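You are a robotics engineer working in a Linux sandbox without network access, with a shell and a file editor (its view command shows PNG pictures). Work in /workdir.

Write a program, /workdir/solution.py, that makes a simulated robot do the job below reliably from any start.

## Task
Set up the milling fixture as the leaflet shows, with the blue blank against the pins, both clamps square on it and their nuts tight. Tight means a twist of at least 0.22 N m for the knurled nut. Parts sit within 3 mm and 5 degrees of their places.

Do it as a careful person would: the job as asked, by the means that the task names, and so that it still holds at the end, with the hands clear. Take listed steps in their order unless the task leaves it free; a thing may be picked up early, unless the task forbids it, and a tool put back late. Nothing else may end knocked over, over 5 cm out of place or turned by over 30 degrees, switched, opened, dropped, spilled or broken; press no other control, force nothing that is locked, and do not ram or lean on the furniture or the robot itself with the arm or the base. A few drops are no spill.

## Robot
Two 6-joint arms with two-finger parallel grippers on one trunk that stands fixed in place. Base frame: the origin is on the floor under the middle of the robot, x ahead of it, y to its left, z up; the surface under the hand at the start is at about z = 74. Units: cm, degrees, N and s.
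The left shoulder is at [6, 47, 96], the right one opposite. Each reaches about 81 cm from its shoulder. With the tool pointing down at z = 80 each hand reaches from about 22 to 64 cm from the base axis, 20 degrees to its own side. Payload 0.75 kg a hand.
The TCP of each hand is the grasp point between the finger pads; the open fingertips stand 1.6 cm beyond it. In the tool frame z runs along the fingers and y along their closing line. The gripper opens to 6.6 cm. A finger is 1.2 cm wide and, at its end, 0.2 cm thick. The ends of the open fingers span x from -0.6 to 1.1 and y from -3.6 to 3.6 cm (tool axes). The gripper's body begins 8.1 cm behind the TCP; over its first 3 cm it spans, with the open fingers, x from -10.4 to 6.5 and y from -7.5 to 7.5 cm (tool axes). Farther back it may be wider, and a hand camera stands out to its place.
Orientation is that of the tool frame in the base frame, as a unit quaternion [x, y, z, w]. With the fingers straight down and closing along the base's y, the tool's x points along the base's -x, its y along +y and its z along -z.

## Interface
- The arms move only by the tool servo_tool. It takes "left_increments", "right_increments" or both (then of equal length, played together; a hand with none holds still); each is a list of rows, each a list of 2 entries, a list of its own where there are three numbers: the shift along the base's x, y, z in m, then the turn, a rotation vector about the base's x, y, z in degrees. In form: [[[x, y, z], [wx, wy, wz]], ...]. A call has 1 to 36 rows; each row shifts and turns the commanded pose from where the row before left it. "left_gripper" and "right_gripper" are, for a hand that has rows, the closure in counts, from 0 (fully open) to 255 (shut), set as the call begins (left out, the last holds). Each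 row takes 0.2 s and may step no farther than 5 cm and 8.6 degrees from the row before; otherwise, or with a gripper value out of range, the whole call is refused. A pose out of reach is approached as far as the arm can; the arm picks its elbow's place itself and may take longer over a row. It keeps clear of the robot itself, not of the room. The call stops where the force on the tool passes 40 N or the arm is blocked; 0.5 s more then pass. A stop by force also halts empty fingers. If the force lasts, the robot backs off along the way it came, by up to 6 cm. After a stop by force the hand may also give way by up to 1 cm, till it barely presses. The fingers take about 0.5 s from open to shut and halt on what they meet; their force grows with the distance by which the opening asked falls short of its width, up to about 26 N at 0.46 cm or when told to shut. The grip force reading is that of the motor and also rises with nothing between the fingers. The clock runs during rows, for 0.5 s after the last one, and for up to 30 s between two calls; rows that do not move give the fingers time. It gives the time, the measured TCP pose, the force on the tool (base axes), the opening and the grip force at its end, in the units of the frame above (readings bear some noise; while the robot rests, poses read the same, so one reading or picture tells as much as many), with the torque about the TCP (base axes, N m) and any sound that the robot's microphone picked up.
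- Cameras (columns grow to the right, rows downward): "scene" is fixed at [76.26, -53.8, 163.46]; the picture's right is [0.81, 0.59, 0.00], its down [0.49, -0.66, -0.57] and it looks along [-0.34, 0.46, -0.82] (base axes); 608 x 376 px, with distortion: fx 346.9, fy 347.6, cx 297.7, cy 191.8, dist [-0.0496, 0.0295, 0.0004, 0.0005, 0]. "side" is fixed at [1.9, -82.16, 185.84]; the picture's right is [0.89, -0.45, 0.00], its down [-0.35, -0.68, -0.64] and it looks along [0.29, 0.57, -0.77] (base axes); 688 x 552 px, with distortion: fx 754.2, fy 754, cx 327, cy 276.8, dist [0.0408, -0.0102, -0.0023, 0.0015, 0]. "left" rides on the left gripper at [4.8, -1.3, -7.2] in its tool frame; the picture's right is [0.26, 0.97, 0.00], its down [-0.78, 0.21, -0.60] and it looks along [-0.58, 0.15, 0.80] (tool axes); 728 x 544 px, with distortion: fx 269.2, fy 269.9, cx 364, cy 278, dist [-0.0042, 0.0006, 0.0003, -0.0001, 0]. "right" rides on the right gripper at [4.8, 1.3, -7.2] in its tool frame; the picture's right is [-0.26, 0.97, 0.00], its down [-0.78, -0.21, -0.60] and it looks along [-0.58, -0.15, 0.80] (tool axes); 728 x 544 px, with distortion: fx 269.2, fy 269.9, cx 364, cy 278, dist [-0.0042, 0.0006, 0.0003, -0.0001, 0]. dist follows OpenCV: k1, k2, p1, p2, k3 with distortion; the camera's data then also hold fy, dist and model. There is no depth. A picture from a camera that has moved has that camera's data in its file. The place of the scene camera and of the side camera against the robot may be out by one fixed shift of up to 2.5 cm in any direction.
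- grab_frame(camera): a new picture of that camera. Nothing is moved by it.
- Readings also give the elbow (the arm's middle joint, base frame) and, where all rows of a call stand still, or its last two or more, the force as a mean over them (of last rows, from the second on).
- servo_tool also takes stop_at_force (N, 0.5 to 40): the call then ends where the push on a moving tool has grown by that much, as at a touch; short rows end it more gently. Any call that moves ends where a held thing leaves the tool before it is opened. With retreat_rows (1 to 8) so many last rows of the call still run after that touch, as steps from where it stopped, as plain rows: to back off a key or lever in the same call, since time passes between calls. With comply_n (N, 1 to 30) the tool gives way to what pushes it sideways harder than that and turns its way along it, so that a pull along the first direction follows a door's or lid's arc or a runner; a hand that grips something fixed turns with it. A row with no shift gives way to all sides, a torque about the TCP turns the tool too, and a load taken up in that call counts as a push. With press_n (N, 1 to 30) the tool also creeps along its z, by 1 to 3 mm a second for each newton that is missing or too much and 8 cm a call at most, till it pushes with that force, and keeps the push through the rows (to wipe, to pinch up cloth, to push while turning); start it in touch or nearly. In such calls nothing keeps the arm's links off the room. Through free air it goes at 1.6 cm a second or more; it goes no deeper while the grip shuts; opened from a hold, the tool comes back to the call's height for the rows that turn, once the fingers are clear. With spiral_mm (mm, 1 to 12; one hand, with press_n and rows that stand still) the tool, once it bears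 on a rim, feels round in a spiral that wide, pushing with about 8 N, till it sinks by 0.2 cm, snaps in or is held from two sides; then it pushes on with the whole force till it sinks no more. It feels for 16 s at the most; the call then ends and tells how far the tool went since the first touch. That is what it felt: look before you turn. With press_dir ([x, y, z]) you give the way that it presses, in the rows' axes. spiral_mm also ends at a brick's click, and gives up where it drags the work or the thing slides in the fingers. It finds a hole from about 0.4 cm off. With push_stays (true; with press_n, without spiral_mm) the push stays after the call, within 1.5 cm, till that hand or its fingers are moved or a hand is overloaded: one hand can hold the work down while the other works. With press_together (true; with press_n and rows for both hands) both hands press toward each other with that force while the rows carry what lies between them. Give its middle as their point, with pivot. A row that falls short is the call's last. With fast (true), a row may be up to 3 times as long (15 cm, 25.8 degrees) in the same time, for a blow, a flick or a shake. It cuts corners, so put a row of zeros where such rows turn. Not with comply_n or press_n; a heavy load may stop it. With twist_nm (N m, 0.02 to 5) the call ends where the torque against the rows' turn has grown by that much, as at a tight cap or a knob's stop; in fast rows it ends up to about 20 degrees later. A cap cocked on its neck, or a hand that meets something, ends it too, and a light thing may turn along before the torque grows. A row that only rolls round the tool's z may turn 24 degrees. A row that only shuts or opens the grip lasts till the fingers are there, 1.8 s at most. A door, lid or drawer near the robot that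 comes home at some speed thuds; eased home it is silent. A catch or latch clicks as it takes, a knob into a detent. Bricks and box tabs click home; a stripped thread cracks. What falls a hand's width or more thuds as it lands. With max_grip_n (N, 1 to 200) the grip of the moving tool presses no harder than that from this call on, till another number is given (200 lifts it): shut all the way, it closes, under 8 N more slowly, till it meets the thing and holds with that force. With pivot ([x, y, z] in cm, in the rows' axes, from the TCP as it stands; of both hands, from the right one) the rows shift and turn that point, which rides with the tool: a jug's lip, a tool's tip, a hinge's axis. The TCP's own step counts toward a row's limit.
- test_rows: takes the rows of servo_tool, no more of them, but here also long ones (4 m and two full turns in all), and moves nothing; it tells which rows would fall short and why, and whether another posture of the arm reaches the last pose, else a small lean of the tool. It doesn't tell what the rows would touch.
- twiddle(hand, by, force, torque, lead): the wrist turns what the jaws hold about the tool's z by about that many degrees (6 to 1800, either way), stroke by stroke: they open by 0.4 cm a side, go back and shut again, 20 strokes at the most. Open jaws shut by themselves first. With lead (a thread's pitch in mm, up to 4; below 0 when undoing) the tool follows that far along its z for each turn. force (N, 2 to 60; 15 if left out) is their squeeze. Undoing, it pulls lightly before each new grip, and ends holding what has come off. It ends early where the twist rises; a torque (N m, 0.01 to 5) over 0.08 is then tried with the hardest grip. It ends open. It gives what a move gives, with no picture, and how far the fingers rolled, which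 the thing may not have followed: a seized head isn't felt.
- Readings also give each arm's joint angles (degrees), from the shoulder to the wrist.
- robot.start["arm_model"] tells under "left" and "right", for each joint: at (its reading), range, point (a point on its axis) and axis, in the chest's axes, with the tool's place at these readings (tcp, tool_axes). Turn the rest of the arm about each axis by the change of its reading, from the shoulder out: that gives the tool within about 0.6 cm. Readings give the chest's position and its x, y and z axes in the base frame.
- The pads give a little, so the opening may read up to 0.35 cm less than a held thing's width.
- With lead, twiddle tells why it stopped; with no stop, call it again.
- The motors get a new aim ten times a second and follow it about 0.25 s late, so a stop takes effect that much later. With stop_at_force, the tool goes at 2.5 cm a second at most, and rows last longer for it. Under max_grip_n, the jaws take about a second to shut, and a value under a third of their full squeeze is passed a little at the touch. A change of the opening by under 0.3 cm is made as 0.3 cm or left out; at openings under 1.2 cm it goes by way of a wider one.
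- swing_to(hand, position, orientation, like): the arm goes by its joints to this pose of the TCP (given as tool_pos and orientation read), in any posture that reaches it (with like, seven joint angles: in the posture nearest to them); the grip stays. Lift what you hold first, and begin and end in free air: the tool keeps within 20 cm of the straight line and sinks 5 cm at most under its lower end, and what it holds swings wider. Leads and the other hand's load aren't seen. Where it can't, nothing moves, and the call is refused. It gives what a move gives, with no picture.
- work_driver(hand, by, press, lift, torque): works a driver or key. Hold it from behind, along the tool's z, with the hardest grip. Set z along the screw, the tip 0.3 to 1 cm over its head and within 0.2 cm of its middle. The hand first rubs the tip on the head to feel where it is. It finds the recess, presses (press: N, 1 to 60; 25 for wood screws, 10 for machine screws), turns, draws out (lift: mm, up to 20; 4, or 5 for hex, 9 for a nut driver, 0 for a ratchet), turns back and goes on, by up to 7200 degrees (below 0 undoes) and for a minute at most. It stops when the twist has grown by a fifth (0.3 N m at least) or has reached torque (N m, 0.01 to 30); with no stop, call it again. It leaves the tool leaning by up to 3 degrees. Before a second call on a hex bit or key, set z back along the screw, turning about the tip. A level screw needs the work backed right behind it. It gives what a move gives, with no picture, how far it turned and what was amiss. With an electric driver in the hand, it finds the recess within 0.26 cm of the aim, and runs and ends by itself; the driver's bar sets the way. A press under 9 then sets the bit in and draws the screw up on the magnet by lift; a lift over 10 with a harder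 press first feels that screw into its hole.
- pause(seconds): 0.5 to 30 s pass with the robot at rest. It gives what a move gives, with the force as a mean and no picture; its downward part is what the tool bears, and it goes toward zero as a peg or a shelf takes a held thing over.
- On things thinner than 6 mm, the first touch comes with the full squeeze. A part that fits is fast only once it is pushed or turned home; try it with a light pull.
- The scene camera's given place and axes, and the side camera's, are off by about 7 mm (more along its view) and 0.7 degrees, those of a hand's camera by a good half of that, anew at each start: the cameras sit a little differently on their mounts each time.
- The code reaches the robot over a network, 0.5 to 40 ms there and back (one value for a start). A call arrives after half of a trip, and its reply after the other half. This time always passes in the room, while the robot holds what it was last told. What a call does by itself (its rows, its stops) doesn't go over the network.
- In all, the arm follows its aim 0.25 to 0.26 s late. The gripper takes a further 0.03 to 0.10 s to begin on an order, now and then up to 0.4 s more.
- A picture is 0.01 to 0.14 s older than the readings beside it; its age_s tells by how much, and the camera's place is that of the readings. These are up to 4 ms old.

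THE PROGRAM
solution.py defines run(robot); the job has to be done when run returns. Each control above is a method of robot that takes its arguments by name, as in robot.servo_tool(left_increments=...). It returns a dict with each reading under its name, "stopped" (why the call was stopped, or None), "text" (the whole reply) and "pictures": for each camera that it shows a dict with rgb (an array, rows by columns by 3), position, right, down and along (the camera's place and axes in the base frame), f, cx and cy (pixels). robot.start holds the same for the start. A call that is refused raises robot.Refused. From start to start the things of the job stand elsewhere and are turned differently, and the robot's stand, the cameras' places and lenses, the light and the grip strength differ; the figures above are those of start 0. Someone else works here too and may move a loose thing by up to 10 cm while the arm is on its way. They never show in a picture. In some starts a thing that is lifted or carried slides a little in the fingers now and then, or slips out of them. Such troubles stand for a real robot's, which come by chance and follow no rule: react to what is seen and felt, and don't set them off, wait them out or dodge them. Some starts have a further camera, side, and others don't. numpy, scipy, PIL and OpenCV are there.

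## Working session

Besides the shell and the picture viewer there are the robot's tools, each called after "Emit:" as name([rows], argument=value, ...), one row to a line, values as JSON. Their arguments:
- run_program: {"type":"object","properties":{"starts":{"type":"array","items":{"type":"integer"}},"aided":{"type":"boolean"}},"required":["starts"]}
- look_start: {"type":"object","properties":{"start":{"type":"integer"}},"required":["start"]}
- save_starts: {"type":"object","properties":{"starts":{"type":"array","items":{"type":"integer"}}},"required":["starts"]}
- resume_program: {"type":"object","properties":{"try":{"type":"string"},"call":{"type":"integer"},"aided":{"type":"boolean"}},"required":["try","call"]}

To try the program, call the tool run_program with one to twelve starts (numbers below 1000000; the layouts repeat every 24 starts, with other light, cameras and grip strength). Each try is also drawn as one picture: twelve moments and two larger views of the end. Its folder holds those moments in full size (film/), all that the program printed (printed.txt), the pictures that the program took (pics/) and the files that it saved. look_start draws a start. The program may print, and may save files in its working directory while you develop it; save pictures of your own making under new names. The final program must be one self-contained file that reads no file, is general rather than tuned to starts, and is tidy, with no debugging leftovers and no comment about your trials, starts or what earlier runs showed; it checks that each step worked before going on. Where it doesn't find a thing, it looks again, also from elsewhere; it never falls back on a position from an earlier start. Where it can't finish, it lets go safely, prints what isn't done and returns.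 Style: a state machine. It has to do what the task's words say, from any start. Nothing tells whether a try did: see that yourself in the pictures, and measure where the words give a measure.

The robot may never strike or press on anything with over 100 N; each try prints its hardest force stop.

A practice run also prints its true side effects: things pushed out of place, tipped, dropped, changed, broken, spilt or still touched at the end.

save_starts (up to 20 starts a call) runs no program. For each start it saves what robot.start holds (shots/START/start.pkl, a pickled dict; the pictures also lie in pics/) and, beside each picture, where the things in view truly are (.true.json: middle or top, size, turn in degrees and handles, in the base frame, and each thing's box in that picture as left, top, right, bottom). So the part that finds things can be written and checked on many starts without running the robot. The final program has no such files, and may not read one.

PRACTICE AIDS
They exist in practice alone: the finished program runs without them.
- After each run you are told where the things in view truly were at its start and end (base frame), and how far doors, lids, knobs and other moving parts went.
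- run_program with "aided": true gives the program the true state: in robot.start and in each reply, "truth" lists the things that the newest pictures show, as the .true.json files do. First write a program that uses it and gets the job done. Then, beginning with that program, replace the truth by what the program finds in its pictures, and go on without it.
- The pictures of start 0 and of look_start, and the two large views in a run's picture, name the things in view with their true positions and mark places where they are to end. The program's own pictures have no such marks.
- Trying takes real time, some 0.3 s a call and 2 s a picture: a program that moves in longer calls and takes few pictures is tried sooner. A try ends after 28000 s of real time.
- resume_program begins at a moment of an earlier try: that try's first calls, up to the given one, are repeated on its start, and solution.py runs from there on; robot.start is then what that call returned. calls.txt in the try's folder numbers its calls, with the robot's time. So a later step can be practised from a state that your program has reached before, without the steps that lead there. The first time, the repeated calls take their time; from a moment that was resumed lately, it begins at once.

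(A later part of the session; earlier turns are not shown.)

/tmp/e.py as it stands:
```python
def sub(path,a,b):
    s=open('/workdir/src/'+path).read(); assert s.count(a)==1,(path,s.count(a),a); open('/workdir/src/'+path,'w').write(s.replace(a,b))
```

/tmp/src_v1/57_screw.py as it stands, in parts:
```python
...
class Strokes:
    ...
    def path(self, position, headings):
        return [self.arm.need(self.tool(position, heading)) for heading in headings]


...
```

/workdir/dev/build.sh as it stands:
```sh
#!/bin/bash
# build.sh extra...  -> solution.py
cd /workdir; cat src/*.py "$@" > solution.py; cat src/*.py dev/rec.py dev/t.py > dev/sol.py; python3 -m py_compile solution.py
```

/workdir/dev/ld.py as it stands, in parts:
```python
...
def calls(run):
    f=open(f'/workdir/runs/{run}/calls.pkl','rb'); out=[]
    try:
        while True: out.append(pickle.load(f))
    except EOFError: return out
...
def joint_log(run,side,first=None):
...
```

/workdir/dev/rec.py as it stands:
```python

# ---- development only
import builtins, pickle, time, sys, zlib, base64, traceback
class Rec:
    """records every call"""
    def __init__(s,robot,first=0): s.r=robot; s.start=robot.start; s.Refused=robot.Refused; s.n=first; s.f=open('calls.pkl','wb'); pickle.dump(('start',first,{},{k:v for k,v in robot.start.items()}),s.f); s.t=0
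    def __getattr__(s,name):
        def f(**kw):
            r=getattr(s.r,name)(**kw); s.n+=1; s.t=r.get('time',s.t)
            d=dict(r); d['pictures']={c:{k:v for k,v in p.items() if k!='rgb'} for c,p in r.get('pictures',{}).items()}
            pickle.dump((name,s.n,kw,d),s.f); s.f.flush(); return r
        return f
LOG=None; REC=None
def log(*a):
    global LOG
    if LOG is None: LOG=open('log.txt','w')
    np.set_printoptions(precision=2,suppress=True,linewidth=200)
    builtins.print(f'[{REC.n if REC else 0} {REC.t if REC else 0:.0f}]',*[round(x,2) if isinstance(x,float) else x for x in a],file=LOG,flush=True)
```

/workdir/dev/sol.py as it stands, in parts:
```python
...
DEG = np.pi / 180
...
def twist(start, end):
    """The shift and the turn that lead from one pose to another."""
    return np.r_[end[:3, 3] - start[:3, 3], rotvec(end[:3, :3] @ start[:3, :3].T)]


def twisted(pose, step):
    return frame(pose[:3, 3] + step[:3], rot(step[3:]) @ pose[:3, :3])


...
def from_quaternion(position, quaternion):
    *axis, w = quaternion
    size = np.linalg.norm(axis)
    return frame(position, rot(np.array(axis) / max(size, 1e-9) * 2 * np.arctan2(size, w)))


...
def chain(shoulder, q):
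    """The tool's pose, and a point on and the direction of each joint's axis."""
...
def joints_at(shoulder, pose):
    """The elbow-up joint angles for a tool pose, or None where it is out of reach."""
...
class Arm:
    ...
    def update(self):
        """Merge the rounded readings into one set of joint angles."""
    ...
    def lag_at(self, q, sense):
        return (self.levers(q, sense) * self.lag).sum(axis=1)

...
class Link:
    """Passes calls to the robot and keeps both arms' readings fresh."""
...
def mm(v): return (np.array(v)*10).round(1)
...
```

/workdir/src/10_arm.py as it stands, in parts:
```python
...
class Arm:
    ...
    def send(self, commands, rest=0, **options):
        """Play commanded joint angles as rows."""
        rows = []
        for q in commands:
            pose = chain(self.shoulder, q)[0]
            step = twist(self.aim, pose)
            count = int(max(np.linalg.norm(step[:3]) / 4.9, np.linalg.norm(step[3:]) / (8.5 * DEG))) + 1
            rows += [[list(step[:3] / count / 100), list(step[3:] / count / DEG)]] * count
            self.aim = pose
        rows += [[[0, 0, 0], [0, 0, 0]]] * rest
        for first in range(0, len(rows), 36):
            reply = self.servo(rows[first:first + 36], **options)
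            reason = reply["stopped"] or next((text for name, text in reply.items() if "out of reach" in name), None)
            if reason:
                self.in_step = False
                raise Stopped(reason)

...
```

```bash
cd /workdir/dev; python3 - <<'E'
from ld import *
rows=joint_log('046_start87','right')
C={c[1]:c for c in calls('046_start87')}
for n,k,qa,q,f in rows:
    if 270<=n<=470 and (n<345 or n>455): print(n,k,'q',q.round(1),'aim-q',(qa-q).round(2),f,[x for x in C[n][3] if 'reach' in x or 'short' in x], (C[n][3].get('stopped') or '')[:50], {k:v for k,v in C[n][2].items() if 'incr' not in k})
print(C[466][3].keys())
E
```

```text
270 6 q [49.5 58.2 38.  -1.4 76.3 23.5] aim-q [-0.4  -0.12 -1.92  0.08  0.79 -0.57] [-4.4 -4.1 -0.5] []  {}
271 1 q [49.5 58.5 37.6 -1.4 76.7 23.5] aim-q [-0.37 -0.34 -1.55 -0.    0.41 -0.56] [-6.6 -6.8  0.2] []  {}
272 1 q [49.5 58.8 37.  -1.4 77.2 23.5] aim-q [-0.36 -0.65 -0.96  0.01 -0.08 -0.55] [-6.8 -6.9 -0.2] []  {}
273 4 q [49.4 59.2 38.9 -1.5 74.6 23.5] aim-q [-0.26 -0.36 -0.67  0.05  0.31 -0.01] [ 0.5 -0.2  1.3] []  {}
275 1 q [49.3 59.4 39.  -1.3 74.8 23.4] aim-q [-0.2  -0.56 -0.76 -0.11  0.12  0.08] [-3.5 -4.3  0.7] []  {'right_gripper': 127}
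276 4 q [49.3 58.4 34.3 -1.2 80.4 23.1] aim-q [-0.02 -2.81  0.21 -0.08 -0.74 -0.21] [ 5.1  4.8 -1.4] []  {}
278 21 q [ 28.5  24.9 108.1   1.1  47.4 -73.2] aim-q [-0.21 -0.43  0.04  0.17 -0.39 -0.19] [0.5 1.1 1.5] []  {'right_gripper': 116}
280 6 q [ 28.7  29.6 108.5   1.2  42.4 -73.2] aim-q [ 0.21 -0.48  0.1   0.1  -0.45  0.44] [ 0.2 -0.9  1.7] []  {}
281 1 q [ 28.8  29.7 108.5   1.1  42.3 -72.5] aim-q [ 0.11 -0.55  0.08  0.22 -0.36 -0.25] [ 0.4 -1.4  1. ] []  {'right_gripper': 255}
282 4 q [ 28.8  25.4 107.9   1.   47.2 -72.5] aim-q [-0.05 -1.75 -0.74  0.07  0.07  0.01] [-0.2 -0.8 -2.5] []  {}
283 19 q [43.1 48.9 55.4  1.8 76.1  1.4] aim-q [ 0.15 -0.54 -0.15 -0.16 -0.33  0.14] [1.  0.5 0.7] []  {}
285 2 q [43.1 49.6 55.5  1.5 75.3  1.4] aim-q [-0.05 -0.78  0.13 -0.09 -0.46  0.03] [ 0.1 -0.1  1.8] []  {}
286 4 q [43.1 50.6 56.3  1.4 73.5  1.4] aim-q [-0.06 -0.75  0.12  0.1  -0.4  -0.35] [ 0.2 -0.7  1.5] []  {}
288 1 q [43.1 50.6 56.4  1.4 73.2  1.4] aim-q [-0.04 -0.78 -0.04  0.11 -0.16 -0.34] [2.3 2.  8. ] []  {'right_gripper': 127}
289 4 q [43.1 48.6 53.9  1.4 77.9  1.3] aim-q [-0.01 -2.53 -0.63 -0.04 -0.22  0.07] [ 0.4  0.6 -2.9] []  {}
291 21 q [  16.3   15.3  130.7   31.2   37.8 -109.8] aim-q [-0.43  0.09 -0.09  0.71 -0.25 -0.96] [0.2 1.1 1.5] []  {'right_gripper': 85}
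293 6 q [  16.4   21.4  130.5   35.5   32.8 -115. ] aim-q [-0.5  -0.34 -0.48  1.01 -0.21 -1.44] [-2.7 -1.1  2. ] []  {}
294 1 q [  16.3   21.5  130.5   35.8   32.4 -115.5] aim-q [-0.44 -0.4  -0.42  0.72  0.2  -0.96] [-1.5 -0.1  0.5] []  {'right_gripper': 255}
295 4 q [  16.3   15.5  130.3   30.8   37.5 -109.5] aim-q [-0.06 -1.29 -0.79  0.31  0.29  0.07] [ 0.2 -0.8 -4.1] []  {}
296 22 q [49.2 46.9 59.3 -0.4 56.3  8.1] aim-q [ 0.14 -0.42 -0.74 -0.24 -0.03  0.31] [ 0.1 -0.6  1.4] []  {}
298 1 q [49.1 47.4 59.3 -0.3 55.6  7.9] aim-q [-0.34 -0.71 -0.67 -0.03 -0.44 -0.32] [-2.7 -3.8  0.3] []  {}
299 1 q [49.1 47.4 59.3 -0.1 55.4  7.8] aim-q [-0.31 -2.46 -0.65 -0.23 -0.2   0.11] [ 2.5  4.  -2.1] []  {}
300 1 q [49.  47.3 59.3 -0.4 55.7  7.8] aim-q [-0.29 -1.51 -0.65 -0.09 -0.18  0.43] [-1.2 -1.4 -1. ] []  {}
301 4 q [48.9 48.1 59.7 -0.1 54.5  7.8] aim-q [ 0.04 -0.32  0.22 -0.07 -1.09 -0.06] [-1.1 -3.5  8.3] []  {}
303 9 q [ 53.9  58.2  40.  -15.7  75.4  75.4] aim-q [ 0.27 -0.21 -1.76 -0.5   0.51  0.51] [-6.7 -9.9  1.7] []  {}
304 1 q [ 53.9  58.6  39.3 -15.9  75.8  75.6] aim-q [ 0.25 -0.65 -1.05 -0.27  0.14  0.3 ] [-3.8 -3.7  0.1] []  {'right_gripper': 93}
305 4 q [ 53.9  57.1  35.9 -15.5  80.2  74. ] aim-q [-0.02 -2.19 -1.32 -0.19  0.34 -0.17] [ 0.5 -0.2 -2.7] []  {}
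307 27 q [ 40.6  61.4  29.3  26.   86.3 -80.8] aim-q [ 0.23 -0.12 -1.18  0.39  0.51 -0.24] [ 0.6 -0.8  1.5] []  {'right_gripper': 93}
308 6 q [ 40.6  62.5  33.3  26.2  81.8 -83.1] aim-q [ 0.   -0.28 -0.84  0.39  0.25 -0.16] [-0.2  1.   1.7] []  {}
309 1 q [ 40.6  62.6  30.8  26.1  83.7 -82.3] aim-q [ 0.   -1.61  0.15  0.21 -0.58  0.1 ] [-5.8 -5.5 -0.3] []  {'right_gripper': 93}
310 1 q [ 40.6  62.6  32.   26.1  83.  -82.6] aim-q [-0.02 -1.54 -0.05  0.38 -0.23 -0.35] [-5.7 -3.5  0.3] []  {}
312 1 q [ 40.6  62.6  32.   26.1  83.  -82.6] aim-q [-0.01 -1.45  0.17  0.49 -0.46 -0.48] [-2.4 -2.4  0.2] []  {}
313 1 q [ 40.6  62.6  32.   26.1  82.9 -82.6] aim-q [-0.01 -1.45  0.17  0.49 -0.45 -0.49] [-2.8 -2.3  0.3] []  {}
314 1 q [ 40.6  62.6  32.   26.1  83.  -82.6] aim-q [-0.   -1.46  0.17  0.45 -0.46 -0.49] [-3.8 -4.9  1.5] []  {'right_gripper': 255}
315 20 q [ 56.6  62.6  32.  -23.9  82.8  88.8] aim-q [ 0.24 -0.7  -0.39 -0.31 -0.4   0.46] [-4.4 -4.3  4.9] []  {'twist_nm': 0.25}
316 1 q [ 56.6  62.4  32.4 -23.9  82.5  88.9] aim-q [-0.   -2.47 -0.37 -0.1   0.29 -0.12] [ 5.7  9.1 -0.9] []  {'right_gripper': 93}
317 21 q [ 40.7  62.6  32.3  26.2  82.7 -82.6] aim-q [-0.41 -0.61 -1.25  0.36  0.29 -0.39] [-7.  -6.2  0.5] []  {}
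319 1 q [ 40.7  63.1  30.9  26.2  83.4 -82.6] aim-q [-0.35 -1.91  1.28  0.28 -1.03 -0.49] [0.4 1.1 1.1] []  {}
320 1 q [ 40.7  62.7  32.4  26.2  82.5 -82.9] aim-q [-0.33 -2.44 -0.18  0.27 -0.09 -0.22] [ 6.9  7.5 -1.3] []  {}
321 1 q [ 40.8  62.6  32.5  25.9  82.4 -83. ] aim-q [-0.43 -2.37 -0.28  0.6   0.02 -0.08] [-7.  -2.6 -4.8] []  {'right_gripper': 255}
322 21 q [ 56.5  62.6  32.5 -23.8  82.2  88.7] aim-q [ 0.33 -0.7  -0.84 -0.42  0.11  0.61] [-5.3 -9.   0.6] []  {'twist_nm': 0.25}
323 1 q [ 56.5  62.1  32.8 -23.8  82.4  88.7] aim-q [ 0.32 -2.35 -0.34 -0.28  0.18 -0.04] [ 7.4 10.6 -2. ] []  {'right_gripper': 93}
324 20 q [ 40.8  62.8  32.   26.   82.8 -82.5] aim-q [-0.41 -0.74 -0.87  0.55  0.1  -0.53] [-6.6 -6.  -0.3] []  {}
326 1 q [ 40.7  63.1  31.4  26.1  83.2 -82.5] aim-q [-0.39 -1.03 -0.25  0.52 -0.28 -0.45] [-7.7 -6.   0.3] []  {'right_gripper': 255}
327 21 q [ 56.5  62.   33.4 -23.9  81.6  88.8] aim-q [ 0.37 -0.06 -1.74 -0.37  0.63  0.54] [-5.7 -9.2  2.8] []  {'twist_nm': 0.25}
328 1 q [ 56.5  63.1  31.1 -23.9  83.2  88.4] aim-q [ 0.34 -1.52  0.7  -0.18 -0.77 -0.07] [-5.1 -8.4 -0.1] []  {'right_gripper': 93}
329 20 q [ 40.7  63.3  31.1  26.   83.2 -82.2] aim-q [-0.36 -1.28  0.08  0.59 -0.38 -0.82] [-7.2 -5.1  0.4] []  {}
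331 1 q [ 40.7  63.6  30.4  26.1  83.8 -82.4] aim-q [-0.34 -1.54  0.74  0.53 -0.98 -0.62] [0.9 0.6 4.3] []  {'right_gripper': 255}
332 21 q [ 56.6  62.2  33.1 -24.   81.8  88.8] aim-q [ 0.29 -0.24 -1.39 -0.26  0.37  0.56] [-6.4 -9.2  1.3] []  {'twist_nm': 0.25}
333 1 q [ 56.6  62.6  32.  -23.6  82.5  88.5] aim-q [ 0.05 -1.94 -0.17 -0.36 -0.19 -0.11] [ 1.3  0.8 -1.8] []  {'right_gripper': 93}
334 20 q [ 40.8  63.3  31.2  26.1  83.1 -82.5] aim-q [-0.42 -1.17  0.02  0.46 -0.32 -0.51] [-7.4 -5.   0. ] []  {}
336 1 q [ 40.6  63.   32.2  26.3  82.5 -82.7] aim-q [-0.28 -2.61  0.2   0.3  -0.36 -0.53] [ 7.   7.3 -0.3] []  {}
337 1 q [ 40.6  62.9  32.2  26.3  82.5 -82.7] aim-q [-0.29 -2.58  0.17  0.3  -0.35 -0.53] [ 4.3  5.  -0.2] []  {'right_gripper': 255}
338 20 q [ 56.5  62.6  32.8 -23.7  81.9  88.7] aim-q [ 0.38 -0.56 -0.95 -0.54  0.15  0.7 ] [-5.9 -8.3  1.4] []  {'twist_nm': 0.25}
339 1 q [ 56.5  62.5  32.4 -23.7  82.4  88.7] aim-q [ 0.36 -2.68  0.34 -0.52 -0.11  0.06] [ 6.3  9.8 -2. ] []  {'right_gripper': 93}
340 20 q [ 40.6  63.6  30.7  26.2  83.4 -82.4] aim-q [-0.24 -1.42  0.63  0.37 -0.76 -0.73] [-7.5 -5.5 -0.2] []  {}
342 1 q [ 40.6  63.6  30.7  26.   83.2 -82.6] aim-q [ 0.02 -3.24  1.72  0.47 -1.09 -0.65] [ 6.7  5.2 -1. ] []  {}
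343 1 q [ 40.6  63.6  30.7  26.   83.2 -82.6] aim-q [ 0.02 -3.23  1.72  0.59 -1.09 -0.65] [ 6.6  4.9 -0.9] []  {}
344 1 q [ 40.6  63.   31.9  26.   82.8 -82.6] aim-q [-0.06 -2.64  0.52  0.63 -0.7  -0.63] [-7.5 -5.7 -0.5] []  {'right_gripper': 255}
456 1 q [ 44.   47.2  63.5  19.4  49.7 -41.1] aim-q [ 0.03 -2.73  1.92  0.91 -1.68 -1.12] [ 5.1  5.3 -1.4] []  {}
457 1 q [ 44.3  47.1  63.6  19.4  50.  -41.1] aim-q [-0.25 -2.69  1.83  0.95 -1.95 -1.09] [1.9 1.  0.5] []  {'right_gripper': 255}
458 2 q [ 45.3  45.7  66.5  16.1  45.8 -31.5] aim-q [ 0.09 -2.51  1.37  0.18 -1.36  0.52] [ 4.3  5.3 -0.6] []  {}
459 2 q [ 46.5  45.2  67.5  11.2  43.6 -19.7] aim-q [ 0.09 -2.83  2.08  0.29 -1.79  0.41] [4.8 5.7 1. ] []  {}
460 2 q [47.7 44.4 69.   5.9 41.3 -7.4] aim-q [ 0.17 -2.56  1.43 -0.07 -1.08  0.73] [6.1 5.1 0.4] []  {}
461 1 q [47.7 44.4 69.1  5.6 41.9 -6.9] aim-q [ 0.17 -2.52  1.36  0.23 -1.68  0.18] [ 1.9  1.1 -1.3] []  {'right_gripper': 93}
462 4 q [47.7 42.4 65.4  5.1 47.2 -6. ] aim-q [-0.03 -2.81  0.96  0.08 -1.09 -0.09] [ 1.4  1.6 -2.6] []  {}
464 17 q [12.3 40.7 80.5  0.7 59.1  1. ] aim-q [-0.43 -0.7   1.02  0.23 -1.09 -0.13] [ 1.3 -0.5  1.7] []  {'right_gripper': 85}
466 6 q [12.3 44.4 80.5  0.7 55.7  1. ] aim-q [-0.44 -0.89  1.35  0.47 -1.44 -0.75] [0.6 0.1 2. ] []  {}
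467 1 q [12.2 44.2 80.7  0.8 55.3  1. ] aim-q [-0.42 -2.35  1.11  0.37 -1.06 -0.72] [ 4.7  1.8 -2.1] []  {}
468 1 q [12.2 44.2 80.7  0.8 55.3  1. ] aim-q [-0.41 -2.33  1.1   0.38 -1.08 -0.72] [ 5.   0.8 -3. ] []  {}
469 1 q [12.2 44.2 80.7  0.9 55.6  0.7] aim-q [-0.37 -2.33  1.12  0.28 -1.35 -0.45] [2.6 0.8 0.3] []  {'right_gripper': 255}
470 4 q [12.2 41.1 78.8  0.7 60.5  0.7] aim-q [-0.01 -2.55  0.44  0.22 -0.87  0.02] [ 0.  -0.4 -3.2] []  {}
dict_keys(['stopped', 'text', 'time', 'left_tool_pos', 'left_orientation', 'left_force', 'left_ft_torque', 'left_width', 'left_gripper_force', 'left_joint angles', 'left_elbow', 'right_tool_pos', 'right_orientation', 'right_force', 'right_ft_torque', 'right_width', 'right_gripper_force', 'right_joint angles', 'right_elbow', "right joints allow a turn about the tool's z of", 'chest position', 'chest axes', 'pictures'])
```

```bash
cd /workdir/dev; python3 - <<'E'
from ld import *
import re,collections
rows=joint_log('046_start87','right')
C={c[1]:c for c in calls('046_start87')}
for n,k,qa,q,f in rows:
    if 345<=n<=456 and k>3: print(n,k,'q',q.round(1),'aim-q',(qa-q).round(2),f, (C[n][3].get('stopped') or '')[:50], {k:v for k,v in C[n][2].items() if 'incr' not in k})
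print([ (n,C[n][0]) for n in range(300,470) if C[n][0] not in('servo_tool','grab_frame')])
keys=collections.Counter(k for c in C.values() for k in c[3]); print(keys)
E
```

```text
345 21 q [ 56.6  62.3  33.4 -23.8  81.5  89. ] aim-q [ 0.28 -0.22 -1.55 -0.46  0.52  0.5 ] [-6.8 -9.   3. ]  {'twist_nm': 0.25}
347 20 q [ 40.7  64.3  29.3  25.9  84.  -82. ] aim-q [-0.35 -2.11  2.09  0.67 -1.36 -1.15] [-7.6 -6.3  0.1]  {}
352 21 q [ 56.5  62.7  32.8 -23.7  81.9  88.8] aim-q [ 0.38 -0.63 -0.88 -0.54  0.13  0.66] [-5.5 -8.3  1.5]  {'twist_nm': 0.25}
354 21 q [ 40.7  63.9  29.9  26.   83.9 -82.3] aim-q [-0.36 -1.75  1.49  0.58 -1.3  -0.87] [-7.2 -6.3 -0.2]  {}
359 21 q [ 56.5  63.7  30.5 -23.7  83.5  88.3] aim-q [ 0.38 -1.64  1.42 -0.57 -1.6   1.19] [ -8.2 -11.5   3.1]  {'twist_nm': 0.25}
361 21 q [ 40.7  63.5  31.   26.1  83.  -82.3] aim-q [-0.37 -1.29  0.45  0.48 -0.5  -0.91] [-6.6 -5.2 -0.7]  {}
366 21 q [ 56.5  62.6  32.6 -23.8  82.   88.7] aim-q [ 0.4  -0.51 -0.62 -0.45 -0.18  0.83] [ -7.2 -10.3   3. ]  {'twist_nm': 0.25}
368 21 q [ 40.7  64.5  28.8  26.   84.3 -82. ] aim-q [-0.33 -2.32  2.68  0.61 -1.88 -1.23] [-5.6 -4.3  0.5]  {}
373 21 q [ 56.5  62.8  32.5 -23.9  82.1  88.8] aim-q [ 0.33 -0.65 -0.44 -0.4  -0.33  0.73] [-6.6 -9.9  1.9]  {'twist_nm': 0.25}
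375 21 q [ 40.7  63.4  31.1  26.   82.9 -82.3] aim-q [-0.39 -1.15  0.44  0.62 -0.56 -0.98] [-6.9 -5.6  0.8]  {}
380 21 q [ 56.6  63.5  30.8 -23.9  83.4  88.4] aim-q [ 0.25 -1.29  1.29 -0.38 -1.72  1.16] [ -9.8 -12.2   4.6]  {'twist_nm': 0.25}
382 16 q [ 42.4  49.8  57.9  23.6  58.1 -57.4] aim-q [-0.38 -0.71 -0.31  0.96 -0.24 -1.28] [-4.9 -4.8  0.4]  {}
387 13 q [ 54.7  50.1  57.4 -21.2  58.5  63.7] aim-q [ 0.45 -0.91  0.43 -0.97 -1.27  1.08] [-8.  -9.7  3.3]  {'twist_nm': 0.15}
389 13 q [ 42.3  50.4  56.8  23.6  58.8 -57.4] aim-q [-0.25 -1.28  0.77  0.96 -1.05 -1.29] [-6.2 -4.7  0.5]  {}
394 13 q [ 54.7  49.9  58.1 -21.3  57.8  63.5] aim-q [ 0.47 -0.65 -0.22 -0.89 -0.58  1.27] [-7.4 -9.8  3.7]  {'twist_nm': 0.15}
396 13 q [ 42.3  50.   57.7  23.9  58.1 -57.9] aim-q [-0.24 -0.88 -0.09  0.68 -0.37 -0.86] [-4.9 -4.7  0.3]  {}
401 13 q [ 54.7  50.2  57.3 -21.6  58.4  63.9] aim-q [ 0.45 -0.9   0.55 -0.6  -1.27  0.93] [-7.1 -9.9  4.6]  {'twist_nm': 0.15}
403 13 q [ 42.4  50.2  57.4  23.7  58.2 -57.6] aim-q [-0.34 -1.02  0.26  0.86 -0.51 -1.16] [-5.  -4.5  0.7]  {}
408 13 q [ 54.6  50.1  57.3 -21.5  58.4  63.6] aim-q [ 0.51 -0.79  0.57 -0.72 -1.26  1.22] [-5.8 -9.   4.5]  {'twist_nm': 0.15}
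410 13 q [ 42.4  50.3  57.2  23.7  58.3 -57.6] aim-q [-0.39 -1.1   0.43  0.91 -0.65 -1.2 ] [-5.2 -4.3  0.3]  {}
415 13 q [ 54.6  50.4  56.9 -21.5  58.5  63.2] aim-q [ 0.57 -1.11  0.97 -0.7  -1.41  1.64] [-5.3 -9.1  3. ]  {'twist_nm': 0.15}
417 10 q [ 43.8  46.9  63.7  19.4  50.  -41. ] aim-q [-0.04 -1.13  0.64  0.77 -1.05 -0.89] [-4.9 -4.6  1.1]  {}
422 4 q [ 43.9  46.9  63.5  19.3  50.4 -40.9] aim-q [-0.13 -1.18  0.85  0.84 -1.42 -1.02] [-5.1 -4.5  1.8]  {}
454 7 q [ 44.   47.1  63.4  19.5  50.1 -41. ] aim-q [-0.26 -1.32  0.94  0.64 -1.17 -0.95] [-4.8 -4.4  0.6]  {}
[]
Counter({'stopped': 644, 'text': 644, 'pictures': 644, 'time': 513, 'left_tool_pos': 513, 'left_orientation': 513, 'left_force': 513, 'left_ft_torque': 513, 'left_width': 513, 'left_gripper_force': 513, 'left_joint angles': 513, 'left_elbow': 513, 'right_tool_pos': 513, 'right_orientation': 513, 'right_force': 513, 'right_ft_torque': 513, 'right_width': 513, 'right_gripper_force': 513, 'right_joint angles': 513, 'right_elbow': 513, 'chest position': 513, 'chest axes': 513, "right joints allow a turn about the tool's z of": 409, 'taken': 131, "left joints allow a turn about the tool's z of": 98, 'left_mean force': 85, 'right_mean force': 85, 'arm_model': 1, 'stopped in row 13 (right hand)': 1})
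```

```bash
cd /workdir/dev; cat > t55.py <<'E'
from ld import *
def drift(run,side,rnd):
    C=calls(run)
    class R: start=C[0][3]; Refused=KeyError
    l=Link(R()); a=l.arms[side]; out=[]; aim2=a.aim.copy(); valid=False; cnt=0
    for name,n,kw,r in C[1:]:
        if name=='swing_to' and kw['hand']==side: a.aim=from_quaternion(kw['position'],kw['orientation']); aim2=a.aim.copy(); valid=True; cnt=0
        rows=kw.get(side+'_increments',[])
        for s,w in rows:
            a.aim=twisted(a.aim,np.r_[np.array(s)*100,np.array(w)*DEG]); cnt+=1
            aim2=twisted(aim2,np.r_[np.round(s,rnd[0])*100,np.round(w,rnd[1])*DEG])
        if 'time' in r:
            l.reading=r; q0=a.q; a.update()
            if rows and (r['stopped'] or 'press_n' in kw): valid=False
            if valid and len(rows)>12 and 'twist_nm' not in kw:
                sense=np.sign(a.q-q0)*0
                rest=chain(a.shoulder,a.q+a.lag_at(a.q,sense))[0]
                out.append((n,cnt,mm((a.aim-rest)[:3,3]),mm((aim2-a.aim)[:3,3])))
    return out
if __name__=='__main__':
    for o in drift(sys.argv[1],sys.argv[2],(int(sys.argv[3]),int(sys.argv[4]))): print(*o)
E
python3 t55.py 046_start87 right 4 2
```

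```text
86 154 [ -4.   -2.4 -10.7] [ 0.1 -0.3 -0.4]
91 179 [-1.2 -3.6 -8.8] [ 0.2 -0.1 -0.5]
102 212 [-2.6 -1.   0.5] [ 0.2 -0.1 -0.5]
190 235 [ -2.7  -2.5 -11.9] [ 0.2 -0.4 -0.4]
195 268 [ -1.9  -1.7 -12.1] [ 0.3 -0.2 -0.2]
206 300 [ -2.3  -0.7 -12.4] [ 0.3 -0.2 -0.6]
211 342 [-3.8  0.5 -7.2] [ 0.5 -0.  -0.7]
227 26 [ -1.4  -2.2 -12.6] [-0.   0.1 -0. ]
232 63 [-1.3  0.  -9.1] [-0.1  0.4  0. ]
243 93 [ -2.2  -3.6 -11. ] [-0.1  0.2 -0.1]
261 155 [-1.9 -5.5 -7. ] [-0.4  0.4 -0.3]
268 191 [ -2.   -1.4 -11.4] [-0.4  0.5 -0.4]
278 229 [-2.2 -2.4 -5.8] [-0.4  0.6 -0.5]
283 259 [ -2.2  -1.  -10.7] [-0.5  0.7 -0.4]
291 291 [-1.4 -2.2 -5.1] [-0.5  0.6 -0.5]
296 324 [-1.4 -0.4 -9.9] [-0.2  0.5 -0.4]
307 372 [ -3.4   0.6 -11.6] [-0.5  0.4 -0.7]
317 425 [ 2.9 -2.9 -6. ] [-0.2  0.6 -0.7]
324 470 [ 2.3 -2.7 -6.4] [ 0.   0.6 -0.5]
329 513 [ 1.4 -2.7 -5.8] [ 0.3  0.8 -0.2]
334 556 [ 1.9 -3.6 -6.8] [0.5 0.8 0.1]
340 599 [ 0.7 -2.7 -7.6] [0.8 1.1 0.2]
347 644 [-0.1 -3.8 -7.7] [1.1 1.2 0.6]
354 690 [ 1.1 -3.3 -8.4] [1.2 1.2 0.8]
361 736 [ 1.1 -3.6 -7.9] [1.3 1.3 1.1]
368 782 [ 0.1 -3.7 -8.8] [1.3 1.3 1.1]
375 828 [ 0.9 -3.5 -9.1] [1.4 1.4 1.5]
382 869 [ 0.6 -2.4 -8.5] [1.7 1.6 1.7]
389 899 [-0.9 -2.7 -8.3] [2.  1.7 1.8]
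396 929 [-0.2 -2.3 -8.2] [2.3 1.8 2. ]
403 959 [-0.3 -3.3 -8.5] [2.6 1.9 2.3]
410 989 [-0.  -3.7 -8.5] [2.9 1.9 2.5]
464 1114 [ -6.   -4.5 -11.8] [3.3 1.8 3.1]
471 1143 [ -5.9  -2.  -12.3] [3.3 1.5 3.2]
512 57 [ -3.2   1.  -11.1] [0.7 0.3 0.4]
522 144 [-1.7  0.7  4.9] [0.4 0.5 0.9]
530 227 [-2.1  1.   3.9] [0.5 0.5 1.4]
538 310 [-2.6  1.3  3.4] [0.5 0.4 1.9]
547 395 [-2.1  1.7  4. ] [0.6 0.2 2.4]
556 481 [-1.3  1.7  2.3] [0.4 0.1 3.2]
565 555 [-2.   1.5  2.6] [ 0.4 -0.1  3.4]
641 114 [-2.4  1.4  5.2] [-0.1  0.  -0.4]
643 128 [-1.5 -1.3 -0.9] [-0.2 -0.1 -0.5]
```

```bash
cd /workdir/dev; cat > t56.py <<'E'
from ld import *
# regress the residual (aim - rest pose) on the drift that a rounding would give
H=[(4,9),(5,9),(9,1),(9,2)]
X={h:[] for h in H}; Y=[]
for run in [os.path.basename(d) for d in sorted(glob.glob('/workdir/runs/046_*'))]:
  C=calls(run)
  for side in('left','right'):
    class R: start=C[0][3]; Refused=KeyError
    l=Link(R()); a=l.arms[side]; valid=False; A={h:a.aim.copy() for h in H}
    for name,n,kw,r in C[1:]:
        if name=='swing_to' and kw['hand']==side: a.aim=from_quaternion(kw['position'],kw['orientation']); A={h:a.aim.copy() for h in H}; valid=True
        rows=kw.get(side+'_increments',[])
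        for s,w in rows:
            a.aim=twisted(a.aim,np.r_[np.array(s)*100,np.array(w)*DEG])
            for h in H: A[h]=twisted(A[h],np.r_[np.round(s,h[0])*100,np.round(w,h[1])*DEG])
        if 'time' in r:
            l.reading=r; q0=a.q; a.update()
            if rows and (r['stopped'] or 'press_n' in kw): valid=False
            if valid and len(rows)>8 and 'twist_nm' not in kw:
                qa=joints_at(a.shoulder,a.aim)
                if qa is None: continue
                sense=np.sign(qa-a.q-a.lag_at(a.q,np.zeros(6)))*0
                rest=chain(a.shoulder,a.q+a.lag_at(a.q,sense))[0]
                Y.append(twist(a.aim,rest))
                for h in H: X[h].append(twist(a.aim,A[h]))
Y=np.array(Y)
for h in H:
    x=np.array(X[h]); sl=slice(0,2) if h[1]==9 else slice(3,6)
    xx,yy=x[:,sl].ravel(),(Y[:,sl]-Y[:,sl].mean(0)).ravel()
    b=xx@yy/(xx@xx); print(h,'slope',round(b,2),'+-',round(np.std(yy)/np.sqrt(xx@xx),2),'drift rms',xx.std()*(10 if h[1]==9 else 1/DEG),'max',np.abs(xx).max()*(10 if h[1]==9 else 1/DEG))
E
sed -i '1a import os' t56.py; python3 t56.py
```

```text
(4, 9) slope 0.82 +- 0.06 drift rms 0.7737566527486683 max 4.255520057873738
(5, 9) slope -0.61 +- 0.84 drift rms 0.058138946982341455 max 0.2854666392871863
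(9, 1) slope 0.01 +- 0.01 drift rms 1.2794186339853906 max 9.8414025741906
(9, 2) slope 1.12 +- 0.09 drift rms 0.08526982033128641 max 0.630540612385696
```

```bash
cd /workdir; python3 - <<'E'
exec(open('/tmp/e.py').read())
sub('10_arm.py','''        """Play commanded joint angles as rows."""
        rows = []
        for q in commands:
            pose = chain(self.shoulder, q)[0]
            step = twist(self.aim, pose)
            count = int(max(np.linalg.norm(step[:3]) / 4.9, np.linalg.norm(step[3:]) / (8.5 * DEG))) + 1
            rows += [[list(step[:3] / count / 100), list(step[3:] / count / DEG)]] * count
            self.aim = pose
''','''        """Play commanded joint angles as rows, rounded as the robot takes them so that no error adds up."""
        rows = []
        for q in commands:
            step = twist(self.aim, chain(self.shoulder, q)[0])
            count = int(max(np.linalg.norm(step[:3]) / 4.9, np.linalg.norm(step[3:]) / (8.5 * DEG))) + 1
            shift, turn = (step[:3] / count / 100).round(4), (step[3:] / count / DEG).round(2)
            rows += [[shift.tolist(), turn.tolist()]] * count
            self.aim = twisted(self.aim, count * np.r_[100 * shift, DEG * turn])
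''')
E
cat src/00_head.py; grep -H -B8 -A3 "left the tool\|has left the fingers" runs/0{23,26,30,31,32,35,45,46}_*/log.txt | grep -E "=====|left the|search ->" | grep -v PRINT | cut -c6-190
```

```text
"""Sets up the milling fixture: rest buttons, locating pins, heel posts, blank, clamps, washers, nuts.

Lengths are in cm and angles in radians; poses are 4 x 4 matrices in the base frame.
"""
import collections
import enum
import functools
import itertools
import time
from dataclasses import dataclass

import cv2
import numpy as np
from scipy.optimize import least_squares
from scipy.spatial import ConvexHull

cv2.setNumThreads(1)
DEG = np.pi / 180
UP = np.array([0.0, 0.0, 1.0])


class Trouble(Exception):
    """A step did not work as expected."""


class Stopped(Trouble):
    """A move ended early."""


# ---------------------------------------------------------------- geometry

def rot(vector):
    return cv2.Rodrigues(np.asarray(vector, float))[0]


def rotvec(matrix):
    return cv2.Rodrigues(np.ascontiguousarray(matrix[:3, :3]))[0].ravel()


def rot_y(angle):
    c, s = np.cos(angle), np.sin(angle)
    return np.array([[c, 0, s], [0, 1, 0], [-s, 0, c]])


def rot_z(angle):
    c, s = np.cos(angle), np.sin(angle)
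    return np.array([[c, -s, 0], [s, c, 0], [0, 0, 1]])


def frame(position=(0, 0, 0), rotation=np.eye(3)):
    pose = np.eye(4)
    pose[:3, :3], pose[:3, 3] = rotation, position
    return pose


def inverse(pose):
    return frame(-pose[:3, :3].T @ pose[:3, 3], pose[:3, :3].T)


def carry(pose, points):
    return np.asarray(points, float) @ pose[:3, :3].T + pose[:3, 3]


def shifted(pose, shift):
    return frame(pose[:3, 3] + shift, pose[:3, :3])


def twist(start, end):
    """The shift and the turn that lead from one pose to another."""
    return np.r_[end[:3, 3] - start[:3, 3], rotvec(end[:3, :3] @ start[:3, :3].T)]


def twisted(pose, step):
    return frame(pose[:3, 3] + step[:3], rot(step[3:]) @ pose[:3, :3])


def tool_frame(position, heading, lean):
    """Fingers down, closing level and across the heading, tips leaning out along the heading."""
    return frame(position, rot_z(heading) @ rot_y(np.pi - lean))


def heading_of(tool):
    return np.arctan2(-tool[0, 1], tool[1, 1])


def from_axes(position, axes):
    u, _, v = np.linalg.svd(np.array(axes, float).T)
    return frame(position, u @ v)


def from_quaternion(position, quaternion):
    *axis, w = quaternion
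    size = np.linalg.norm(axis)
    return frame(position, rot(np.array(axis) / max(size, 1e-9) * 2 * np.arctan2(size, w)))


def to_quaternion(pose):
    vector = rotvec(pose)
    angle = np.linalg.norm(vector)
    return [*(vector / max(angle, 1e-9) * np.sin(angle / 2)), np.cos(angle / 2)]


def wrap(angle, period=2 * np.pi):
    return (angle + period / 2) % period - period / 2


def unit(vector):
    return vector / np.maximum(np.linalg.norm(vector, axis=-1, keepdims=True), 1e-9)

026_start40/log.txt-[170 255] ===== 5 pin [33.92  1.56 74.74] left cost 1.8 open 2.8/2.5 pick [32.83  2.01 76.01] h-22 l40 drop [39.22  4.18 78.37] h165 l-50  cpu 0
026_start40/log.txt:[176 266] !!! TROUBLE place stopped in row 4 (left hand): the held thing left the tool; the commanded pose is now the measured one
026_start40/log.txt-[185 278] search -> CHOOSE [45.47  9.82 76.36] [('pin', 29.8, 5.8, 74.7)]
030_start44/log.txt-[297 461] ===== 9 clamp [ 59.24 -25.65  74.64] right cost 0.4 open 3.8/3.5 pick [ 59.23 -25.66  75.98] h56 l10 drop [ 42.31 -10.84  80.76] h180 l10  cpu 0
030_start44/log.txt:[302 470] !!! TROUBLE pick stopped in row 4 (right hand): the held thing left the tool; the commanded pose is now the measured one
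030_start44/log.txt-[311 481] search -> CHOOSE [ 40.08 -14.84  76.43] [('clamp', 41.1, -37.2, 74.6), ('clamp', 59.3, -25.6, 74.6)]
030_start44/log.txt-[311 481] ===== 9 clamp [ 59.35 -25.64  74.61] right cost 0.7 open 3.8/3.5 pick [ 59.02 -26.12  75.81] h-124 l0 drop [ 42.87 -10.84  80.63] h-0 l0  cpu 0
030_start46/log.txt-[259 395] ===== 9 clamp [33.86 -6.02 74.49] left cost 0.4 open 3.8/3.5 pick [33.86 -5.94 75.94] h-90 l30 drop [52.43  3.6  80.8 ] h-0 l30  cpu 0
030_start46/log.txt:[266 410] !!! TROUBLE place stopped in row 4 (left hand): the held thing left the tool; the commanded pose is now the measured one
030_start46/log.txt-[276 426] search -> CHOOSE [50.29 -0.38 76.35] [('clamp', 63.6, -16.5, 74.5), ('clamp', 34.4, -6.0, 74.6)]
030_start46/log.txt-[276 426] ===== 9 clamp [34.44 -5.98 74.61] left cost 1.7 open 3.8/3.5 pick [34.93 -7.41 76.06] h-71 l30 drop [54.03  3.59 80.8 ] h-0 l30  cpu 0
030_start46/log.txt:[382 563] !!! TROUBLE place stopped in row 3 (right hand): the held thing left the tool; the commanded pose is now the measured one
032_start61/log.txt-[188 278] ===== 8 blank [ 54.81 -22.32  74.58] right cost 4.6 open 5.2/5.2 pick [ 55.18 -22.4   75.78] h-13 l0 drop [31.5   1.88 75.8 ] h90 l0 RELAY cpu 1
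032_start61/log.txt:[197 295] !!! TROUBLE place stopped in row 4 (right hand): the held thing left the tool; the commanded pose is now the measured one
032_start61/log.txt-[206 306] search -> CHOOSE [44.86  9.77 76.4 ] [('blank', 55.6, -23.7, 74.5)]
032_start61/log.txt-[206 306] ===== 8 blank [ 55.6  -23.68  74.54] right cost 4.6 open 5.2/5.2 pick [ 55.96 -23.77  75.74] h-14 l0 drop [31.35  1.85 75.8 ] h112 l0 RELAY cpu 1
032_start61/log.txt-[219 326] ===== 8 blank [31.54  1.3  74.56] left cost 0.5 open 5.2/4.9 pick [31.69  0.94 75.76] h-68 l0 drop [42.46  9.2  79.4 ] h-90 l0  cpu 0
032_start61/log.txt:[227 343] !!! TROUBLE place stopped in row 5 (left hand): the held thing left the tool; the commanded pose is now the measured one
032_start61/log.txt-[236 354] search -> CHOOSE [44.86  9.77 76.4 ] [('blank', 30.5, -1.4, 74.6)]
032_start61/log.txt-[236 354] ===== 8 blank [30.49 -1.4  74.64] left cost 0.7 open 5.2/4.9 pick [30.49 -1.4  76.05] h-79 l18 drop [42.46  9.57 79.61] h-90 l18  cpu 0
032_start61/log.txt-[276 412] ===== 9 clamp [31.51 -3.49 74.53] left cost 0.1 open 3.8/3.5 pick [31.86 -3.64 75.86] h-22 l10 drop [47.45 13.76 80.73] h-0 l10  cpu 0
032_start61/log.txt:[282 426] !!! TROUBLE pick stopped in row 4 (left hand): the held thing left the tool; the commanded pose is now the measured one
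032_start61/log.txt-[292 443] search -> CHOOSE [44.86  9.77 76.4 ] [('clamp', 52.3, -14.6, 74.6), ('clamp', 31.2, -3.9, 74.6)]
035_start69/log.txt-[277 410] ===== 8 blank [ 67.58 -20.02  74.67] right cost 6.0 open 5.2/5.2 pick [ 67.05 -19.96  76.09] h-7 l40 drop [29.   13.47 76.08] h90 l40 RELAY cpu 1
035_start69/log.txt:[286 429] !!! TROUBLE place stopped in row 12 (right hand): the held thing left the tool; the commanded pose is now the measured one
035_start69/log.txt-[296 446] search -> CHOOSE [45.14 10.47 76.46] [('blank', 54.7, -3.2, 74.6)]
035_start69/log.txt-[296 446] ===== DRAG blank [54.67 -3.18 74.62] right 7.9 [50.17 -6.78 76.99] h42 l15 [-5.96 -0.73  0.  ]
046_start81/log.txt-[286 421] ===== 10 clamp [ 41.49 -36.84  74.53] right cost 0.2 open 3.8/3.5 pick [ 41.34 -37.4   75.73] h-105 l0 drop [ 48.11 -14.3   80.51] h-0 l0  cpu 0
046_start81/log.txt:[293 444] !!! TROUBLE place stopped in row 7 (right hand): the held thing left the tool; the commanded pose is now the measured one
046_start81/log.txt-[302 457] search -> CHOOSE [ 45.34 -10.29  76.31] [('clamp', 44.0, -36.6, 74.5)]
046_start81/log.txt-[302 457] ===== 10 clamp [ 44.01 -36.62  74.48] right cost 0.4 open 3.8/3.5 pick [ 43.99 -36.83  75.89] h-95 l18 drop [ 47.73 -14.3   80.72] h-0 l18  cpu 0
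```

```bash
cd /workdir; awk 'length>120' src/*.py; bash dev/build.sh dev/rec.py dev/t.py; cd dev; python3 dry.py 013_start0 | tail -5; cd ..; bash dev/build.sh dev/rec.py dev/t.py dev/hook.py; cp -r src /tmp/src_046b; df -h /workdir | tail -1
```

```text
013_start0 14s sim 574 buR25 buR18 buL45(5) piR18 piL18 piL45 poR18 poR18 blR25 clR10 clR0 waR0 waR0 nuR0 [r308] nuR0 [r308]
/dev/vda        252G  9.7G   72G  12% /
```

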